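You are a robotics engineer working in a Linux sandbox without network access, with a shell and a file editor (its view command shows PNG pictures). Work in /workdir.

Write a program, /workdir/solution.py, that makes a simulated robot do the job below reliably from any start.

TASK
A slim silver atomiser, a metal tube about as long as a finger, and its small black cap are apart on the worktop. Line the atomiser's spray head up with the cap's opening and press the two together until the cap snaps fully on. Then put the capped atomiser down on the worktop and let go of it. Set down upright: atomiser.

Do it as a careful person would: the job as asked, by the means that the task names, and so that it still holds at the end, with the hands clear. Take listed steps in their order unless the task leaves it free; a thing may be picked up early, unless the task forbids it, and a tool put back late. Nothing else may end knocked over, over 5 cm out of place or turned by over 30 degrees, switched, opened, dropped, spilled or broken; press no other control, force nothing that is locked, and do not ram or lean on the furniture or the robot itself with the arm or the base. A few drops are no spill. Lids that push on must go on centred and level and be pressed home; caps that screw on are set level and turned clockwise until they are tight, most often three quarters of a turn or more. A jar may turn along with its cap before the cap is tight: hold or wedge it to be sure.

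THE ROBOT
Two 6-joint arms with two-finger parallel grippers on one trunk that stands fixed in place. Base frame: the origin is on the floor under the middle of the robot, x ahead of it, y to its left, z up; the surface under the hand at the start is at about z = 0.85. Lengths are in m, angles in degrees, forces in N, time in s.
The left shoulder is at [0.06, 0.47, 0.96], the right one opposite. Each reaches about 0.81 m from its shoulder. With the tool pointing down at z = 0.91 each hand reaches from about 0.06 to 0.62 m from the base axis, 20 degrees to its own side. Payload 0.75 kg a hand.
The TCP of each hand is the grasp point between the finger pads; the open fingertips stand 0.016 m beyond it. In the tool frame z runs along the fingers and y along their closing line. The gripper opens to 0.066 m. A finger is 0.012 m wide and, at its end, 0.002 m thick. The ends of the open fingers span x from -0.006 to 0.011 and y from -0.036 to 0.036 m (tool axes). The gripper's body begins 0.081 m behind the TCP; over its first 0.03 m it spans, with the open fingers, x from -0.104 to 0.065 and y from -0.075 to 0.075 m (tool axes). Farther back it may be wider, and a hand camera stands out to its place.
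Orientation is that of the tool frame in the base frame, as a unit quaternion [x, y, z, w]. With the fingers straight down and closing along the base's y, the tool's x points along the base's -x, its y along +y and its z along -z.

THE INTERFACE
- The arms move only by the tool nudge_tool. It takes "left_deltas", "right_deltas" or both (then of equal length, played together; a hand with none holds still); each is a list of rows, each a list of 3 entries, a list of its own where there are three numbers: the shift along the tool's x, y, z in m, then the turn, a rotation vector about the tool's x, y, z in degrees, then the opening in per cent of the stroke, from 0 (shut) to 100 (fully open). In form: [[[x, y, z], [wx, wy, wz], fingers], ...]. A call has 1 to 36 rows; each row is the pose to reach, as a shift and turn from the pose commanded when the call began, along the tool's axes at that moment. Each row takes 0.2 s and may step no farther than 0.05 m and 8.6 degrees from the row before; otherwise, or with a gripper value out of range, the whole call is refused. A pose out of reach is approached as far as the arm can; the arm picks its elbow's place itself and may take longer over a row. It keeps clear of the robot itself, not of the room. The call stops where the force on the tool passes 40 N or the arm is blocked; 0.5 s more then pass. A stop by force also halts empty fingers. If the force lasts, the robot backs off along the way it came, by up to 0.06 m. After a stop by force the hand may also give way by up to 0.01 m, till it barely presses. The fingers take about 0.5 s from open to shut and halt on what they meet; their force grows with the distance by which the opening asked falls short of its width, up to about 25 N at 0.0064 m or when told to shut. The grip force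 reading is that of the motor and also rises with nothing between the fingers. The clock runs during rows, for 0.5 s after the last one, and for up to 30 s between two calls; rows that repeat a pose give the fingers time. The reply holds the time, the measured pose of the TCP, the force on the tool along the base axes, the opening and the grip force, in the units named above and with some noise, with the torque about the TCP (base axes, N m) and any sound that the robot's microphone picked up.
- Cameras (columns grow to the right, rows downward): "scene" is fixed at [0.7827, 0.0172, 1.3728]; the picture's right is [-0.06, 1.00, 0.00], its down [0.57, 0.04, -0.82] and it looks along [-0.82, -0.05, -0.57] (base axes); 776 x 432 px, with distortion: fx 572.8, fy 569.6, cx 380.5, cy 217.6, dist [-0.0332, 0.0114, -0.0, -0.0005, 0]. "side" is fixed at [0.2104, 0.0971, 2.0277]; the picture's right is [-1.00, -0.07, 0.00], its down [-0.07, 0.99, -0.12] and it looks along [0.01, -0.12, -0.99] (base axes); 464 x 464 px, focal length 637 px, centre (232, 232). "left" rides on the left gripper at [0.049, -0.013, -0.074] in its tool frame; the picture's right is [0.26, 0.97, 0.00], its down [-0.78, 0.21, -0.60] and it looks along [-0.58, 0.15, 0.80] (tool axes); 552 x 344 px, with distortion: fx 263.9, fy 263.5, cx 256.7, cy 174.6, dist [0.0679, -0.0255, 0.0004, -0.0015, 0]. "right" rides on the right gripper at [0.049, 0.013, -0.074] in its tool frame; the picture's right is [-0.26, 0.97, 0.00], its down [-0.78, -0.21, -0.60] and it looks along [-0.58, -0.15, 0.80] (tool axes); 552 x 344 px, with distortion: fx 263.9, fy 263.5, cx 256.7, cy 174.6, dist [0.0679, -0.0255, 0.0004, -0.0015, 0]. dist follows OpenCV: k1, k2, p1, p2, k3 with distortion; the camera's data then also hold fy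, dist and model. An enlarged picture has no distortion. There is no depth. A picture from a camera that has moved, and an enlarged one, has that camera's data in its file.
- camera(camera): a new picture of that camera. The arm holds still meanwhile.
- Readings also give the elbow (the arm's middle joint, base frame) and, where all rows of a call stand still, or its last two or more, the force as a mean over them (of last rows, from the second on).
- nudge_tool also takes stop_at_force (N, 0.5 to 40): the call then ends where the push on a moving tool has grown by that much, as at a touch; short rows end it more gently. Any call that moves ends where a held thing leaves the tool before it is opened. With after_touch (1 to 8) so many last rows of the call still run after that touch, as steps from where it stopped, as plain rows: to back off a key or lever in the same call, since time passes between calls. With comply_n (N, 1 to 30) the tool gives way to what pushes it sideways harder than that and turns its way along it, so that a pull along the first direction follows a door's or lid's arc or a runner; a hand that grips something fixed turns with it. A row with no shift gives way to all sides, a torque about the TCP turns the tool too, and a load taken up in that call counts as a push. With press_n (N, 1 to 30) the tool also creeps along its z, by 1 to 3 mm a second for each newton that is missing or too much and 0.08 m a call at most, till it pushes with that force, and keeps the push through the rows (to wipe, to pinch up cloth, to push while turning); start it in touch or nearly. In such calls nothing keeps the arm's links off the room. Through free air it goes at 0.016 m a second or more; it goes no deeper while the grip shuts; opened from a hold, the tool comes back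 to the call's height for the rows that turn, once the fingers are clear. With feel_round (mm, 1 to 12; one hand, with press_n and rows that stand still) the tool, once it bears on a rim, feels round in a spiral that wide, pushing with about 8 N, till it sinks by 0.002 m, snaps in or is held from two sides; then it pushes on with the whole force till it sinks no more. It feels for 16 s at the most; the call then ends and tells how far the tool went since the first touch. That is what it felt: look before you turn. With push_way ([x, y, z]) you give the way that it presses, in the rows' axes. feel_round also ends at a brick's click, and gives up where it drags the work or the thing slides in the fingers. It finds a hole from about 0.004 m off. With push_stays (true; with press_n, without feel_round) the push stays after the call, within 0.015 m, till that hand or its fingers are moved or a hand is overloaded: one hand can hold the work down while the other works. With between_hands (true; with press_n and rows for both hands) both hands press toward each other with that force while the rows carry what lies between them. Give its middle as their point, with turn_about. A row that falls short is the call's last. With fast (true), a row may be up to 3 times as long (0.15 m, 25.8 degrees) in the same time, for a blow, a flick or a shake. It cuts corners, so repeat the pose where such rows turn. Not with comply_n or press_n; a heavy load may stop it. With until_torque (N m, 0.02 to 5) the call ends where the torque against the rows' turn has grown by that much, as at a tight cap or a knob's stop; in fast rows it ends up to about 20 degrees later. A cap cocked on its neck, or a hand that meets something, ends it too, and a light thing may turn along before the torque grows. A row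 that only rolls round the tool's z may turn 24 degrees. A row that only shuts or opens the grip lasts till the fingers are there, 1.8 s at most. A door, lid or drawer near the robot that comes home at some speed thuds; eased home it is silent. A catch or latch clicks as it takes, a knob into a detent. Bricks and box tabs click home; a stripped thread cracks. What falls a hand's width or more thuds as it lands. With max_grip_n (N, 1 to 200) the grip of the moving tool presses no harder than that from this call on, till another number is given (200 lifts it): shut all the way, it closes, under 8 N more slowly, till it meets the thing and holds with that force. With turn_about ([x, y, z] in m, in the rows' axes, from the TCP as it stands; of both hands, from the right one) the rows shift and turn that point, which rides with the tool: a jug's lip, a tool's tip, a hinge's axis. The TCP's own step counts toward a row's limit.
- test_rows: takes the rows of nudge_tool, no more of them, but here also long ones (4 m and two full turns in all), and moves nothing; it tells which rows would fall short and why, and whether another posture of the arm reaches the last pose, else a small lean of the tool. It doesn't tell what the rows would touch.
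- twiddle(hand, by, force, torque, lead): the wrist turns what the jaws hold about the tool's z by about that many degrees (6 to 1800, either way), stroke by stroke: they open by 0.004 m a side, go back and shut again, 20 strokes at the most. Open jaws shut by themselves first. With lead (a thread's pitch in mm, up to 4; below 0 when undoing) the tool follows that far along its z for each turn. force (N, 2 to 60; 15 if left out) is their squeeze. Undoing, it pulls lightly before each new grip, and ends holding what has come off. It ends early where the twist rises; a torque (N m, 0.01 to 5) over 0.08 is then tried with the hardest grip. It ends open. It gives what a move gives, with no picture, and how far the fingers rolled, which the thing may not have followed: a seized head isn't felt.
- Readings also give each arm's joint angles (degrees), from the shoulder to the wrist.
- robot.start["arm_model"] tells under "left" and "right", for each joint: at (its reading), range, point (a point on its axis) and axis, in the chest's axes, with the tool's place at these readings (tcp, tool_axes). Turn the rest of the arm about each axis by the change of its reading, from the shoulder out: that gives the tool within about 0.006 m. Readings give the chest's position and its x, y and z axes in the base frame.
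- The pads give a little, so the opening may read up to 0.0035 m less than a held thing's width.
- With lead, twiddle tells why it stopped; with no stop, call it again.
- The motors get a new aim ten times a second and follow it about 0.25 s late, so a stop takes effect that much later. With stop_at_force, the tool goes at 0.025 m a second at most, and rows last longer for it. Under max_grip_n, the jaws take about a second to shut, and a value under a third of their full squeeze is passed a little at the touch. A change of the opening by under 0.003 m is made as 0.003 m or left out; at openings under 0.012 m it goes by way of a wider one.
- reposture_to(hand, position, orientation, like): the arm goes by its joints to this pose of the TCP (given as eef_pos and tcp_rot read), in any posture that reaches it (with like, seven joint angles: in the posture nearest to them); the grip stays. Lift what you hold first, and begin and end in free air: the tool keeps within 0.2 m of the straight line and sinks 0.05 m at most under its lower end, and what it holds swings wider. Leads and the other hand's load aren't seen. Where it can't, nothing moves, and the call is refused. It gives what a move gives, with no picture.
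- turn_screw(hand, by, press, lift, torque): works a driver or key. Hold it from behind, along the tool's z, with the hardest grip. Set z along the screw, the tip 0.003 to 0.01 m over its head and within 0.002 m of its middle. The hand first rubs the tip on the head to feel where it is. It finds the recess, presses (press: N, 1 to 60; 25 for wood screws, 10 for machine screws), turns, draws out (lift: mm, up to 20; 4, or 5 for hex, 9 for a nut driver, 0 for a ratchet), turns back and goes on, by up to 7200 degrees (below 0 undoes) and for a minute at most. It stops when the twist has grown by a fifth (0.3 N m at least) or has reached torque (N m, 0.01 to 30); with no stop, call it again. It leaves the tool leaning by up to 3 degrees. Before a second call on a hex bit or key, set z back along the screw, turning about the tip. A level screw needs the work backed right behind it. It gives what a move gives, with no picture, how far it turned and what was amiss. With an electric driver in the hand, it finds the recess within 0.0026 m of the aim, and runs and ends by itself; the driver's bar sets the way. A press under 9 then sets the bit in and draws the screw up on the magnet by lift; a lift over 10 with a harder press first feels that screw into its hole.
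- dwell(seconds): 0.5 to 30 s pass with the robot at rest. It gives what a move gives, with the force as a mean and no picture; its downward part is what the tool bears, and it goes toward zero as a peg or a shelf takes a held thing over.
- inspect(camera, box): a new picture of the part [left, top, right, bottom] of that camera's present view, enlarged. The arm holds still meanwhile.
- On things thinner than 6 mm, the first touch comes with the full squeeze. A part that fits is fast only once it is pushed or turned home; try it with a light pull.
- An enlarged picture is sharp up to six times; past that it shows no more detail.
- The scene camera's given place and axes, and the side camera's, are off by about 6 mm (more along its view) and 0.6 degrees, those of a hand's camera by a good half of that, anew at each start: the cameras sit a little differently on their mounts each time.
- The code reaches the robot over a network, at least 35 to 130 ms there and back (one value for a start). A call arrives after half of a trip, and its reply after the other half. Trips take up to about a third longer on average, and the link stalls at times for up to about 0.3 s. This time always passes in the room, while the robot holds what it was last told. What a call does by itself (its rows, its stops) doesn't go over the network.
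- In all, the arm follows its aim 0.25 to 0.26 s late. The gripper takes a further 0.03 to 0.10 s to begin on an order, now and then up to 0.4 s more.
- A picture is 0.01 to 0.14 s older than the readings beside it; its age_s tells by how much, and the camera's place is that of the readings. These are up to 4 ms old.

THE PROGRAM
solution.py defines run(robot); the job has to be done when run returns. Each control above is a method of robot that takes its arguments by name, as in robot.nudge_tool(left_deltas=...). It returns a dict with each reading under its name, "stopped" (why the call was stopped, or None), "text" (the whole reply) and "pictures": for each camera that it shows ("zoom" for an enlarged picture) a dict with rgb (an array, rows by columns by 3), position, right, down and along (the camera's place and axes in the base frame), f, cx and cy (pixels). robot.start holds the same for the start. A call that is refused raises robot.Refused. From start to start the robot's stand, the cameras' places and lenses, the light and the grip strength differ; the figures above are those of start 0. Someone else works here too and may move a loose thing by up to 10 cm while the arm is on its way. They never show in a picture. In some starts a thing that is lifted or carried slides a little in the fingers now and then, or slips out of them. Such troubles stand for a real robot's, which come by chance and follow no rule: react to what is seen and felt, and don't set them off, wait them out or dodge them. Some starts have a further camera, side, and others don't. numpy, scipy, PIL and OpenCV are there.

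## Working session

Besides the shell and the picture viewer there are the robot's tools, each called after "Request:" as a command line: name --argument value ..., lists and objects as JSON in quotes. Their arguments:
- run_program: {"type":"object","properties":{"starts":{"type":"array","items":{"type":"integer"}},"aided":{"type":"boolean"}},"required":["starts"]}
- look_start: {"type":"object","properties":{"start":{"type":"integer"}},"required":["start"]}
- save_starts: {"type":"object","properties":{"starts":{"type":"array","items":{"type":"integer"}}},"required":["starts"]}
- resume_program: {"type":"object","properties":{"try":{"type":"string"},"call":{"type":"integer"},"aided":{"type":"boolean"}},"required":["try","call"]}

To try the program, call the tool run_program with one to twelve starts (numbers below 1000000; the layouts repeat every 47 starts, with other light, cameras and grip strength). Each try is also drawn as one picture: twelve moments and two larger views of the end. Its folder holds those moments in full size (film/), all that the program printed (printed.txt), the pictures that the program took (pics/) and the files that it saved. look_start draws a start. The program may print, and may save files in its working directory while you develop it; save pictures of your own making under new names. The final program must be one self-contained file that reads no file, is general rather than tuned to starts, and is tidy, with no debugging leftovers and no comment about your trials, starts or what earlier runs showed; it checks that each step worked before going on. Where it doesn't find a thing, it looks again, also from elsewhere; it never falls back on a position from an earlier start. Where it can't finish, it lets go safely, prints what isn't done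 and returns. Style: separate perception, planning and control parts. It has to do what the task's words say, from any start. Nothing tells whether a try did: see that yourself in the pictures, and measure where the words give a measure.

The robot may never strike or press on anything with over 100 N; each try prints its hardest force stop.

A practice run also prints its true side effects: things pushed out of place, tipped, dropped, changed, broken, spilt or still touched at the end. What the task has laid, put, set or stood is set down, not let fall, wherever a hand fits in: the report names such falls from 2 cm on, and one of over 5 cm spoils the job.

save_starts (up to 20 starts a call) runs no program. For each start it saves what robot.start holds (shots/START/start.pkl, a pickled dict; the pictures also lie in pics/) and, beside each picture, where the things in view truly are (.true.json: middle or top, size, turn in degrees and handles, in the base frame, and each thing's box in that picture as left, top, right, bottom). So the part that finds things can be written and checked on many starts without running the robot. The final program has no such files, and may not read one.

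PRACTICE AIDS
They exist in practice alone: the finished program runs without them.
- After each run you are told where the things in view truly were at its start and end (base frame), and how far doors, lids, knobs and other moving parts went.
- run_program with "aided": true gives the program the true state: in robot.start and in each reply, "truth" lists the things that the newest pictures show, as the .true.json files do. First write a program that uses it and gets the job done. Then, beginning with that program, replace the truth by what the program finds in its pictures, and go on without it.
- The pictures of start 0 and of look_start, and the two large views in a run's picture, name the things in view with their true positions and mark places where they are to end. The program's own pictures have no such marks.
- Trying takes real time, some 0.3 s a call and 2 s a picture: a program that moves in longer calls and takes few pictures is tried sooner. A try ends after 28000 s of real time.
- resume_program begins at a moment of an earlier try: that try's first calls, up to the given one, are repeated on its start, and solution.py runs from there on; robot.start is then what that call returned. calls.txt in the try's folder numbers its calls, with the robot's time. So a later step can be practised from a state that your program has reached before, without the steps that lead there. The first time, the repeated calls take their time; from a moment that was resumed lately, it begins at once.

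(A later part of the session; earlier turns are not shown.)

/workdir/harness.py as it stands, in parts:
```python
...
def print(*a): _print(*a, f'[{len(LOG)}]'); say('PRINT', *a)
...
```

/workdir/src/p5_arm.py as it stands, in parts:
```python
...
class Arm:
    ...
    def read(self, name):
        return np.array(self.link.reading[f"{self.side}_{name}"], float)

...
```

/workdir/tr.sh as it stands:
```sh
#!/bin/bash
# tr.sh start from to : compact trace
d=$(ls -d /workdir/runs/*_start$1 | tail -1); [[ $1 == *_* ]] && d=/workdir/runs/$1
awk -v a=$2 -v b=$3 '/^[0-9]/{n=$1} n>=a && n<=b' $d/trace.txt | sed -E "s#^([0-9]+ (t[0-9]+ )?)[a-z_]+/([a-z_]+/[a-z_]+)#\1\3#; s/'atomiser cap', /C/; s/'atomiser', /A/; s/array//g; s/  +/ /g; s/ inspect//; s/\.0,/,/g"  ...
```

Request:
run_program --starts '[101,103,106]' --aided true

```text
start 101: the program ran to its end; ended at 267 s after 63 calls; force stops 0; side effects: none; picture: runs/026_start101/film.png
truly, at the start (base frame, m): atomiser middle [0.417, 0.0, 0.858], turned -90.0 degrees; worktop top [0.68, -0.12, 0.85], turned -90.0 degrees; atomiser cap middle [0.45, 0.13, 0.862], turned -90.0 degrees; cereal bowl middle [0.66, 0.27, 0.884], turned -90.0 degrees; sponge middle [0.63, 0.43, 0.866]; kitchen scale tare button middle [0.604, -0.205, 0.869], slid to -0.0 (shut 0.0, open 0.002); slice of bread middle [0.679, 0.069, 0.863]; side plate middle [0.68, 0.07, 0.86], turned -90.0 degrees; top left drawer middle [0.542, 0.328, 0.689], slid to 0.0 (shut 0.0, open 0.4)
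truly, at the end (base frame, m): atomiser middle [0.417, 0.0, 0.858], turned -90.0 degrees; worktop top [0.68, -0.12, 0.85], turned -90.0 degrees; atomiser cap middle [0.45, 0.13, 0.862], turned -90.0 degrees; slice of bread middle [0.679, 0.069, 0.863]; side plate middle [0.68, 0.07, 0.86], turned -90.0 degrees; kitchen scale tare button middle [0.604, -0.205, 0.869], slid to -0.0 (shut 0.0, open 0.002); kitchen scale middle [0.69, -0.15, 0.859], turned -90.0 degrees; top right drawer middle [0.542, -0.118, 0.689], slid to 0.0 (shut 0.0, open 0.4); cereal bowl middle [0.66, 0.27, 0.884], turned -90.0 degrees; tumbler middle [0.615, -0.34, 0.896], turned -90.0 degrees; tea bag middle [0.822, 0.05, 0.854], turned -84.0 degrees; top left drawer middle [0.542, 0.328, 0.689], slid to 0.0 (shut 0.0, open 0.4); dish brush middle [0.785, 0.29, 0.87], turned -87.0 degrees; mug middle [0.625, -0.51, 0.897], turned -110.0 degrees
truly, parts that move: kitchen scale tare button slides from 0 (shut) to 2 (open) mm: -0 at the start, -0 to -0 on the way, -0 at the end; top left drawer slides from 0 (shut) to 400 (open) mm: 0 at the start, 0 to 0 on the way, 0 at the end; top right drawer slides from 0 (shut) to 400 (open) mm: 0 at the start, 0 to 0 on the way, 0 at the end
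up16 [ 0.4  0.2 -1.   0.1 -0.   0. ] [0.46 0.7  1.03 0.08 0.13 0.08] [0.08 0.05 0.17 0.25 0.08 0.26]
up16hold [ 0.2  0.4 -1.6  0.1  0.1  0.1] [0.73 0.42 1.46 0.17 0.1  0.11] [0.09 0.13 0.24 0.26 0.16 0.27]
up30 [ 0.1  0.5 -0.3  0.1 -0.   0.1] [0.47 0.74 0.82 0.11 0.11 0.16] [0.1  0.08 0.17 0.18 0.22 0.24]
out [ 0.6  0.8 -7.9  0.6  0.3  0.2] [0.44 0.68 1.01 0.07 0.08 0.17] [0.09 0.14 0.25 0.2  0.27 0.24]
in [-1.6  1.1 -3.   0.4  0.1  0.2] [0.46 0.58 0.47 0.15 0.08 0.11] [0.07 0.1  0.2  0.21 0.26 0.29]
out- [ 0.6 -0.4 -8.5  0.7  0.4  0. ] [0.44 0.44 0.46 0.12 0.13 0.18] [0.07 0.11 0.26 0.37 0.27 0.41]
calls 63 pics 0 cpu 2 t 266.9

start 103: the program ran to its end; ended at 268 s after 63 calls; force stops 0; side effects: none; picture: runs/026_start103/film.png
truly, at the start (base frame, m): atomiser middle [0.367, -0.1, 0.858], turned -90.0 degrees; worktop top [0.63, -0.22, 0.85], turned -90.0 degrees; atomiser cap middle [0.4, 0.03, 0.862], turned -90.0 degrees; cereal bowl middle [0.61, 0.17, 0.884], turned -90.0 degrees; kitchen scale tare button middle [0.554, -0.305, 0.869], slid to -0.0 (shut 0.0, open 0.002); slice of bread middle [0.629, -0.031, 0.863]; side plate middle [0.63, -0.03, 0.86], turned -90.0 degrees; sponge middle [0.58, 0.33, 0.866]; top left drawer middle [0.492, 0.228, 0.689], slid to 0.0 (shut 0.0, open 0.4); kitchen scale middle [0.64, -0.25, 0.859], turned -90.0 degrees; tumbler middle [0.565, -0.44, 0.896], turned -90.0 degrees; top right drawer middle [0.492, -0.218, 0.689], slid to 0.0 (shut 0.0, open 0.4); dish brush middle [0.735, 0.19, 0.87], turned -87.0 degrees
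truly, at the end (base frame, m): atomiser middle [0.367, -0.1, 0.858], turned -90.0 degrees; worktop top [0.63, -0.22, 0.85], turned -90.0 degrees; atomiser cap middle [0.4, 0.03, 0.862], turned -90.0 degrees; slice of bread middle [0.629, -0.031, 0.863]; side plate middle [0.63, -0.03, 0.86], turned -90.0 degrees; cereal bowl middle [0.61, 0.17, 0.884], turned -90.0 degrees; kitchen scale middle [0.64, -0.25, 0.859], turned -90.0 degrees; dish brush middle [0.735, 0.19, 0.87], turned -87.0 degrees; top right drawer middle [0.492, -0.218, 0.689], slid to 0.0 (shut 0.0, open 0.4); top left drawer middle [0.492, 0.228, 0.689], slid to 0.0 (shut 0.0, open 0.4); tumbler middle [0.565, -0.44, 0.896], turned -90.0 degrees; sponge middle [0.58, 0.33, 0.866]; tea bag middle [0.772, -0.05, 0.854], turned -84.0 degrees; teaspoon middle [0.825, 0.12, 0.857], turned -86.0 degrees
truly, parts that move: kitchen scale tare button slides from 0 (shut) to 2 (open) mm: -0 at the start, -0 to -0 on the way, -0 at the end; top left drawer slides from 0 (shut) to 400 (open) mm: 0 at the start, 0 to 0 on the way, 0 at the end; top right drawer slides from 0 (shut) to 400 (open) mm: 0 at the start, 0 to 0 on the way, 0 at the end
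up16 [-0.8 -0.3 -1.1 -0.2 -0.1  0. ] [0.38 0.32 0.5  0.12 0.06 0.12] [0.11 0.1  0.16 0.2  0.15 0.26]
up16hold [-0.7 -0.1 -1.5 -0.3 -0.2  0.1] [0.26 0.38 0.55 0.07 0.13 0.12] [0.08 0.08 0.12 0.3  0.13 0.25]
up30 [-0.3 -0.1 -0.8 -0.3 -0.2  0. ] [0.48 0.32 0.29 0.09 0.11 0.14] [0.07 0.09 0.16 0.27 0.18 0.29]
out [-0.2  0.5 -7.5  0.3  0.2  0.2] [0.29 0.33 1.38 0.14 0.09 0.1 ] [0.06 0.13 0.15 0.2  0.16 0.22]
in [-2.2  0.7 -4.   0.1  0.   0.1] [0.31 0.13 0.37 0.13 0.12 0.12] [0.05 0.06 0.14 0.28 0.17 0.31]
out- [-0.  -1.1 -8.6  0.4  0.2 -0.1] [0.25 0.33 0.38 0.13 0.13 0.16] [0.04 0.08 0.25 0.33 0.29 0.34]
calls 63 pics 0 cpu 2 t 267.8

start 106: the program ran to its end; ended at 267 s after 63 calls; force stops 0; side effects: none; picture: runs/026_start106/film.png
truly, at the start (base frame, m): atomiser middle [0.417, 0.0, 0.858], turned -90.0 degrees; worktop top [0.68, -0.12, 0.85], turned -90.0 degrees; atomiser cap middle [0.45, 0.13, 0.862], turned -90.0 degrees; kitchen scale tare button middle [0.604, -0.205, 0.869], slid to -0.0 (shut 0.0, open 0.002); top right drawer middle [0.542, -0.118, 0.689], slid to 0.0 (shut 0.0, open 0.4); kitchen scale middle [0.69, -0.15, 0.859], turned -90.0 degrees; tumbler middle [0.615, -0.34, 0.896], turned -90.0 degrees; slice of bread middle [0.679, 0.07, 0.863]; side plate middle [0.68, 0.07, 0.86], turned -90.0 degrees; cereal bowl middle [0.66, 0.27, 0.884], turned -90.0 degrees
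truly, at the end (base frame, m): atomiser middle [0.417, 0.0, 0.858], turned -90.0 degrees; worktop top [0.68, -0.12, 0.85], turned -90.0 degrees; atomiser cap middle [0.45, 0.13, 0.862], turned -90.0 degrees; slice of bread middle [0.679, 0.07, 0.863]; side plate middle [0.68, 0.07, 0.86], turned -90.0 degrees; kitchen scale tare button middle [0.604, -0.205, 0.869], slid to -0.0 (shut 0.0, open 0.002); kitchen scale middle [0.69, -0.15, 0.859], turned -90.0 degrees; top right drawer middle [0.542, -0.118, 0.689], slid to 0.0 (shut 0.0, open 0.4); cereal bowl middle [0.66, 0.27, 0.884], turned -90.0 degrees; tumbler middle [0.615, -0.34, 0.896], turned -90.0 degrees; tea bag middle [0.822, 0.05, 0.854], turned -84.0 degrees
truly, parts that move: kitchen scale tare button slides from 0 (shut) to 2 (open) mm: -0 at the start, -0 to -0 on the way, -0 at the end; top right drawer slides from 0 (shut) to 400 (open) mm: 0 at the start, 0 to 0 on the way, 0 at the end
up16 [-0.3 -0.8 -0.7 -0.1  0.2 -0.3] [0.56 0.53 0.4  0.07 0.12 0.17] [0.11 0.11 0.23 0.2  0.22 0.23]
up16hold [-0.3 -1.2 -0.9  0.   0.2 -0.3] [0.34 0.53 0.52 0.13 0.1  0.15] [0.06 0.07 0.22 0.27 0.3  0.3 ]
up30 [-0.6 -0.9 -0.8 -0.   0.3 -0.3] [0.31 0.29 0.63 0.1  0.11 0.13] [0.04 0.07 0.2  0.34 0.16 0.4 ]
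out [ 0.1 -0.3 -6.   0.4  0.5 -0.2] [0.27 0.46 0.45 0.08 0.13 0.1 ] [0.08 0.07 0.19 0.3  0.23 0.3 ]
in [-2.1 -0.4 -3.8  0.3  0.5 -0.2] [0.22 0.22 0.38 0.09 0.11 0.13] [0.04 0.06 0.13 0.18 0.19 0.16]
out- [ 0.1 -1.4 -6.1  0.5  0.5 -0.3] [0.22 0.28 0.29 0.14 0.11 0.16] [0.08 0.06 0.14 0.36 0.17 0.46]
calls 63 pics 0 cpu 2 t 267.2
```

```bash
cd /workdir; cat > g1.py <<'E'
import sys,glob,re,numpy as np
num=lambda s:[float(x) for x in re.findall(r'-?\d+\.?\d*',s)]
for b in sys.argv[1:]:
  for d in sorted(glob.glob(f'runs/{b}*')):
    L=open(d+'/trace.txt').read().split('\n'); out={'left':[],'right':[]}; r=None; top=None; dep=[]
    for l in L:
        if '>> grasp' in l or '>> look_at_load' in l:
            n=num(l); out['left' if 'left' in l else 'right'].append(('G' if 'grasp' in l else '')+f'{n[0]:.0f}/{n[1]:.0f}({n[2]:.0f},{n[4]:.0f})')
        m=re.match(r'\d+ t\d+ (\S+) l \d+ (\[.*?\])',l)
        if m:
            r=num(m[2])
            if top and 'put_cap_on/press' in m[1]: dep.append(round(top-r[2],1))
        if 'fused' in l: top=r[2]-num(re.findall(r'\[.*?\]',l)[0])[2]
    print(d[5:].replace('start',''),' '.join(out['right']),'|',' '.join(out['left']),dep)
E
python g1.py 023 024
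```

```text
023_22 G42/61(2,11) 41/61(2,11) 42/59(1,11) 41/60(2,10) 42/61(2,10) | G16/48(3,8) 16/54(1,10) [18.7]
023_23 G43/60(1,11) 43/62(2,10) 43/59(1,11) 42/61(1,11) 43/62(2,10) | G17/47(2,9) 17/49(2,9) [17.8, 18.0, 19.1, 18.9]
023_24 G43/63(2,9) 43/60(2,10) 42/60(1,12) 41/60(1,12) 41/60(1,12) | G15/47(4,7) 15/47(4,8) [18.4, 19.4, 19.3]
023_25 G43/60(1,11) 42/62(2,11) 44/59(1,11) 43/59(2,10) 43/60(2,10) | G16/46(4,7) 16/48(4,6) [18.2, 18.2]
023_26 G38/58(-0,13) 38/59(0,12) 38/59(0,13) 37/62(1,12) 37/62(1,12) | G15/47(4,7) 15/48(3,8) [18.5]
023_27 G42/62(2,10) 42/63(2,11) 43/60(1,11) 42/62(2,11) 43/63(2,10) | G15/47(2,9) 15/48(2,9) [20.5]
023_28 G41/62(1,12) 42/61(2,10) 42/59(1,11) 42/58(1,11) 42/58(1,10) | G15/47(4,7) 16/54(3,8) [17.0]
023_29 G42/60(2,11) 43/60(2,10) 43/59(1,11) 42/60(1,11) 42/62(2,10) | G15/47(3,8) 16/55(2,9) [18.6]
023_30 G41/60(1,11) 40/63(1,11) 40/60(1,11) 39/63(2,11) 40/64(2,10) | G16/47(4,7) 16/54(2,9) [18.5, 18.5]
023_31 G40/60(2,10) 40/62(2,10) 40/59(2,10) 39/60(2,10) 39/60(2,10) | G16/48(4,7) 15/54(3,8) [20.3, 21.5, 21.5]
023_32 G42/60(2,10) 41/61(2,10) 42/59(1,11) 41/61(2,10) 41/61(2,10) | G15/47(4,7) 15/54(2,9) [19.1, 19.2]
023_33 G40/59(1,12) 39/62(1,11) 40/60(0,13) 39/60(1,12) 40/61(1,12) | G15/48(3,8) 15/53(2,9) [19.2]
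024_100 G42/63(2,10) 42/62(2,9) 42/62(1,12) 44/61(0,13) 44/61(1,12) | G14/48(3,8) 14/54(2,10) [18.6]
024_101 G39/60(1,11) 40/58(2,10) 44/57(-2,15) 42/59(-1,14) 41/53(-2,14) 43/55(-2,14) | G14/47(2,9) 13/48(2,10) 13/49(1,10) [29.1, 29.7, 30.2, 30.9, 30.4, 20.5]
024_102 G40/60(0,12) 39/63(1,12) 41/61(1,12) 40/62(1,12) 40/63(1,12) | G15/48(4,7) 16/55(3,8) [18.2, 19.1, 19.1]
024_103 G42/59(0,12) 41/65(1,12) 42/62(0,13) 41/62(1,12) 41/63(1,11) | G16/48(4,7) 16/52(3,8) [18.6, 18.8]
024_104 G44/57(0,12) 44/57(0,12) 45/57(0,13) 43/60(0,12) 43/61(1,12) | G15/47(4,6) 15/53(3,8) [19.1, 19.3]
024_105 G40/61(1,12) 40/61(1,12) 41/58(1,12) 40/57(1,11) 40/58(1,10) | G16/47(4,8) 18/56(2,10) [19.4]
024_106 G42/58(1,12) 42/58(0,12) 42/57(0,12) 41/58(0,12) 42/59(1,11) | G14/46(3,8) 13/47(3,8) [18.4, 19.4, 19.3]
024_107 G39/60(2,10) 39/60(2,10) 39/57(2,10) 38/58(2,10) 39/59(2,9) | G14/48(4,7) 13/48(4,7) [18.6]
024_108 G39/59(1,11) 38/62(1,11) 39/60(1,12) 39/60(1,11) 39/62(2,10) | G16/47(4,7) 16/53(2,9) [18.8]
024_109 G41/62(1,11) 43/58(1,11) 47/54(-3,16) 45/57(-2,16) 45/58(-2,16) | G15/48(2,9) 15/47(2,10) [17.4, 18.3, 18.2]
```

```bash
cd /workdir; ./tr.sh 024_start109 28 56 "view"; ./tr.sh 024_start101 24 48; cat vw.py
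```

```text
28 t48 close_in/lower_to_touch r 5 [366.3 -23. 862.2] w 0.0493 Fz 7.5 
29 t50 close_in/lower_to_touch r 6 [366.3 -22.7 861.9] w 0.0486 Fz 11.4 
30 t51 lower_to_touch/press r 2 [365.9 -23.3 862. ] w 0.0498 Fz 2.1 
31 look/check right camera []
 fit atomis 0.5 [370.4 -25.6 852.6] [-0.94 0.34 -0.02] moved [-0.1 -1.5 -1.7] 1.5
32 t53 grasp/set_opening r 3 [365.3 -23.4 862. ] w 0.0144 Fz 0.7 
 >> grasp ('right', ([41.4, 62. ]), ([ 1.2, 0. , 11.4]))
33 t55 move/move r 5 [361.9 -27.4 906.5] w 0.0144 Fz -9.3 
34 check_grip/look_at_load right camera []
 fit atomis 0.5 [368.4 -29.4 897.5] [-0.94 0.35 0.06] moved [ 1.8 -0.2 0.3] 4.4
 >> look_at_load (True, 'right', ([43.4, 57.6]), ([ 1.1, -0.5, 10.9]))
35 t62 hold_upright/swing_to r 31 [ 324.6 -116.7 941.8] w 0.0144 Fz -3.9 
36 check_grip/look_at_load right camera []
 fit atomis 0.66 [ 324.3 -101.1 932.2] [-0.01 -0.08 1. ] moved [-0.6 6.8 -2.5] 3.6
 >> look_at_load (True, 'right', ([46.7, 54.1]), ([-2.9, 0.1, 16.1]))
37 stand/true_axis scene []
 fit atomis 0.49 [ 324.6 -104.4 922. ] [-0.01 -0.03 1. ] moved [ 0.3 -3.2 -10.2] 2.5
 >> true_axis [ 0.1 -2.7]
38 t64 move/move r 2 [ 323.5 -115.9 942.9] w 0.0144 Fz -10.5 
39 t65 stand/lower_to_touch r 3 [ 324.4 -115. 940.9] w 0.0144 Fz 4.7 
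40 t67 stand/lower_to_touch r 5 [ 325.2 -114.1 938. ] w 0.0144 Fz 5.6 
41 t69 stand/lower_to_touch r 5 [ 325. -114.1 934.5] w 0.0144 Fz 6.2 
42 t70 stand/lower_to_touch r 6 [ 325.4 -114.2 930. ] w 0.0144 Fz 6.0 
43 t72 stand/lower_to_touch r 6 [ 326.3 -114. 925.3] w 0.0144 Fz 6.2 
44 t74 stand/lower_to_touch r 6 [ 326.1 -113.9 919.3] w 0.0144 Fz 4.6 
45 t76 stand/lower_to_touch r 5 [ 326.3 -113.7 915.3] w 0.0144 Fz 6.6 
46 t78 stand/lower_to_touch r 6 [ 326.2 -114.5 911.2] w 0.0144 Fz 5.3 
47 t80 stand/lower_to_touch r 6 [ 326. -114.1 905.8] w 0.0144 Fz 4.3 
48 t81 stand/lower_to_touch r 5 [ 326.2 -113.8 903.1] w 0.0144 Fz 6.5 
49 t83 stand/lower_to_touch r 6 [ 327.1 -113.2 901.6] w 0.0144 Fz 8.3 
50 t85 stand/lower_to_touch r 7 [ 328.1 -112.5 900.8] w 0.0144 Fz 9.9 
51 t87 stand/lower_to_touch r 9 [ 329.2 -110.7 900.2] w 0.0146 Fz 14.5 
52 t88 lower_to_touch/press r 2 [ 328.9 -110.9 900.5] w 0.0146 Fz -4.7 
53 t90 hold_upright/press r 2 [ 328.9 -110.9 900.5] w 0.0144 Fz -1.0 
54 t95 pick_up/swing_to l 25 [298.3 65.4 923.9] w 0.066 Fz 5.9 
55 pick_up/find left camera []
56 find/decide left []
 fit cap 0.32 [358.5 47.2 863.4] [-0.93 0.36 -0.01] moved [-2.7 1.4 5.6] 1.8
 fit cap 0.77 [360.4 46.1 856.7] [0.05 0.05 1. ] moved [10.2 -4.1 -5.8] 3.9
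 fit cap 0.09 [369.4 37.3 859.7] [-0.01 -1. -0. ] moved [ 8.2 -8.6 2. ] 25.9
 fit cap 0.3 [362. 46.1 864. ] [-0.96 0.27 0.02] moved [0.8 0.3 6.3] 41.2
24 check_grip/look_at_load right camera []
 fit atomis 0.54 [412.4 0.9 898.4] [-1. -0.02 0.04] moved [0.5 0.2 0.9] 2.7
 >> look_at_load (True, 'right', ([39.7, 57.5]), ([ 1.5, -0.2, 10.4]))
25 t47 hold_upright/swing_to r 26 [415.9 -9.7 943.7] w 0.014 Fz 5.6 
26 check_grip/look_at_load right camera []
 fit atomis 0.72 [412.5 3.6 936.8] [-0.01 -0.03 1. ] moved [-1.8 5.4 -3.6] 0.6
 >> look_at_load (True, 'right', ([43.5, 57. ]), ([-1.6, 0.3, 15.1]))
27 stand/true_axis scene []
 fit atomis 0.51 [401.6 3.2 927.4] [-0. 0.03 1. ] moved [-10.9 -0.4 -9.3] 3.6
 >> true_axis [-0.9 1.4]
28 t49 move/move r 2 [416.8 -10.2 943.1] w 0.014 Fz 5.0 
29 t50 stand/lower_to_touch r 3 [416.4 -10. 938.1] w 0.014 Fz 5.3 
30 t51 stand/lower_to_touch r 3 [416.3 -10. 933.2] w 0.014 Fz 4.3 
31 t52 stand/lower_to_touch r 3 [417. -9.6 929.8] w 0.014 Fz 6.0 
32 t54 stand/lower_to_touch r 4 [417.1 -9.5 926.7] w 0.014 Fz 4.8 
33 t55 stand/lower_to_touch r 4 [416. -10.3 921.5] w 0.014 Fz 5.8 
34 t57 stand/lower_to_touch r 4 [416.1 -10. 917.1] w 0.014 Fz 5.8 
35 t58 stand/lower_to_touch r 4 [416.1 -10. 911.8] w 0.014 Fz 4.9 
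36 t59 stand/lower_to_touch r 4 [416.4 -9.7 908.9] w 0.014 Fz 5.6 
37 t61 stand/lower_to_touch r 4 [416.1 -10. 903.4] w 0.014 Fz 5.5 
38 t62 stand/lower_to_touch r 4 [416.3 -9.4 900.6] w 0.014 Fz 6.5 
39 t64 stand/lower_to_touch r 5 [416.7 -8.6 900.3] w 0.014 Fz 8.9 
40 t66 stand/lower_to_touch r 7 [417.2 -8.1 900.2] w 0.014 Fz 10.5 
41 t67 lower_to_touch/press r 2 [416.7 -8.3 900.5] w 0.014 Fz 0.9 
42 t68 hold_upright/press r 2 [417.1 -8.3 900.3] w 0.014 Fz 4.6 
43 t73 pick_up/swing_to l 25 [380. 151.6 931.1] w 0.0659 Fz 5.0 
44 pick_up/find left camera []
45 find/decide left []
 fit cap 0.8 [431.7 108.4 862. ] [-0. 0.03 1. ] moved [-0.6 0.3 -0.5] 1.4
 fit cap 0.31 [438. 105.3 864.9] [-0.9 0.44 -0.01] moved [-2.7 1.4 7.1] 2.3
 fit cap 0.09 [444. 96.8 860.9] [-0.73 -0.68 -0. ] moved [ 3.3 -7.2 3.1] 21.5
 fit cap 0.1 [450. 106.8 859.8] [ 0.12 -0.99 -0.01] moved [9.3 2.8 2.1] 14.2
46 t77 pick_up/swing_to l 4 [364.9 133.7 930.6] w 0.0659 Fz 1.7 
47 pick_up/find left camera []
48 find/decide left []
 fit cap 0.77 [431.7 108.2 860.7] [0.01 0.02 1. ] moved [ 1.1 -0.4 -1.8] 1.2
 fit cap 0.33 [438.1 106.2 865.7] [-0.95 0.3 0.01] moved [-1.9 0.5 7.9] 2.0
 fit cap 0.1 [442.6 111.9 862.7] [ 0.17 -0.99 -0.01] moved [2.6 6.1 4.9] 19.7
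 fit cap 0.3 [431.5 108.5 868.6] [-0.98 0.21 0.02] moved [-8.6 2.7 10.9] 41.6
# vw.py run first last [size] : sheet of the pictures with their fits
from dev import *
def vview(e):
    p=dict(list(e['pictures'].values())[0]);p['rgb']=cv2.imread(f"/workdir/runs/{e['run']}/{e['file']}")[...,::-1].copy()
    return View(p,Frame(*e['frame']) if 'frame' in e else None,handof(e,e['cam']) if e['cam'] in ('left','right') else None)
def overlay(e,i,W):
    v=vview(e);s=W/v.size[0];im=cv2.resize(v.rgb[...,::-1],None,fx=s,fy=s,interpolation=cv2.INTER_AREA if s<1 else cv2.INTER_CUBIC);t=f"{e['run'][4:].replace('start','')}:{i} {e['tag'].split('/')[-1]} {e['cam']}"
    for k,f in enumerate(e['fits']):
        p=partof(f['fit']);o=Outline(v,p,f['behind'] and partof(f['behind']),f['opening']);t+=f"\n{p.shape.name[:4]} {p.score:.2f}"
        if len(o.rows):
            for u in v.project(o.points(p)): cv2.circle(im,tuple(np.round(((u+.5)*s-.5)*16).astype(int).tolist()),14,[(0,0,255),(0,255,0),(255,0,0),(0,255,255)][k%4],-1,cv2.LINE_AA,4)
    return label(im,t)[:int(W*0.63)]
if __name__=='__main__':
    ims=[];W=390
    for a in sys.argv[1:]:
        if a.startswith('W'): W=int(a[1:]);continue
        run,sel=a.split(':');L=loadlog(run if '_' in run else sorted(glob.glob(f'/workdir/runs/*_start{run}'))[-1].split('/')[-1])
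        if sel[0].isdigit(): I=[i for r in sel.split(',') for i in range(int(r.split('-')[0]),int(r.split('-')[-1])+1) if i<len(L)]
        else: I=[i for i,e in enumerate(L) if e['tag'].split('/')[-1] in sel.split(',')]
        ims+=[overlay(L[i],i,W) for i in I if L[i].get('file')]
    sheet(ims[:28],1560//W)ls: cannot access '/workdir/runs/*_start024_start109': No such file or directory
ls: cannot access '/workdir/runs/*_start024_start101': No such file or directory
```

```bash
cd /workdir; python vw.py W520 024_start109:34,36 024_start107:check_grip,look_at_load 024_start101:24,26 2>&1 | tail -3
```

```text
(no output)
```

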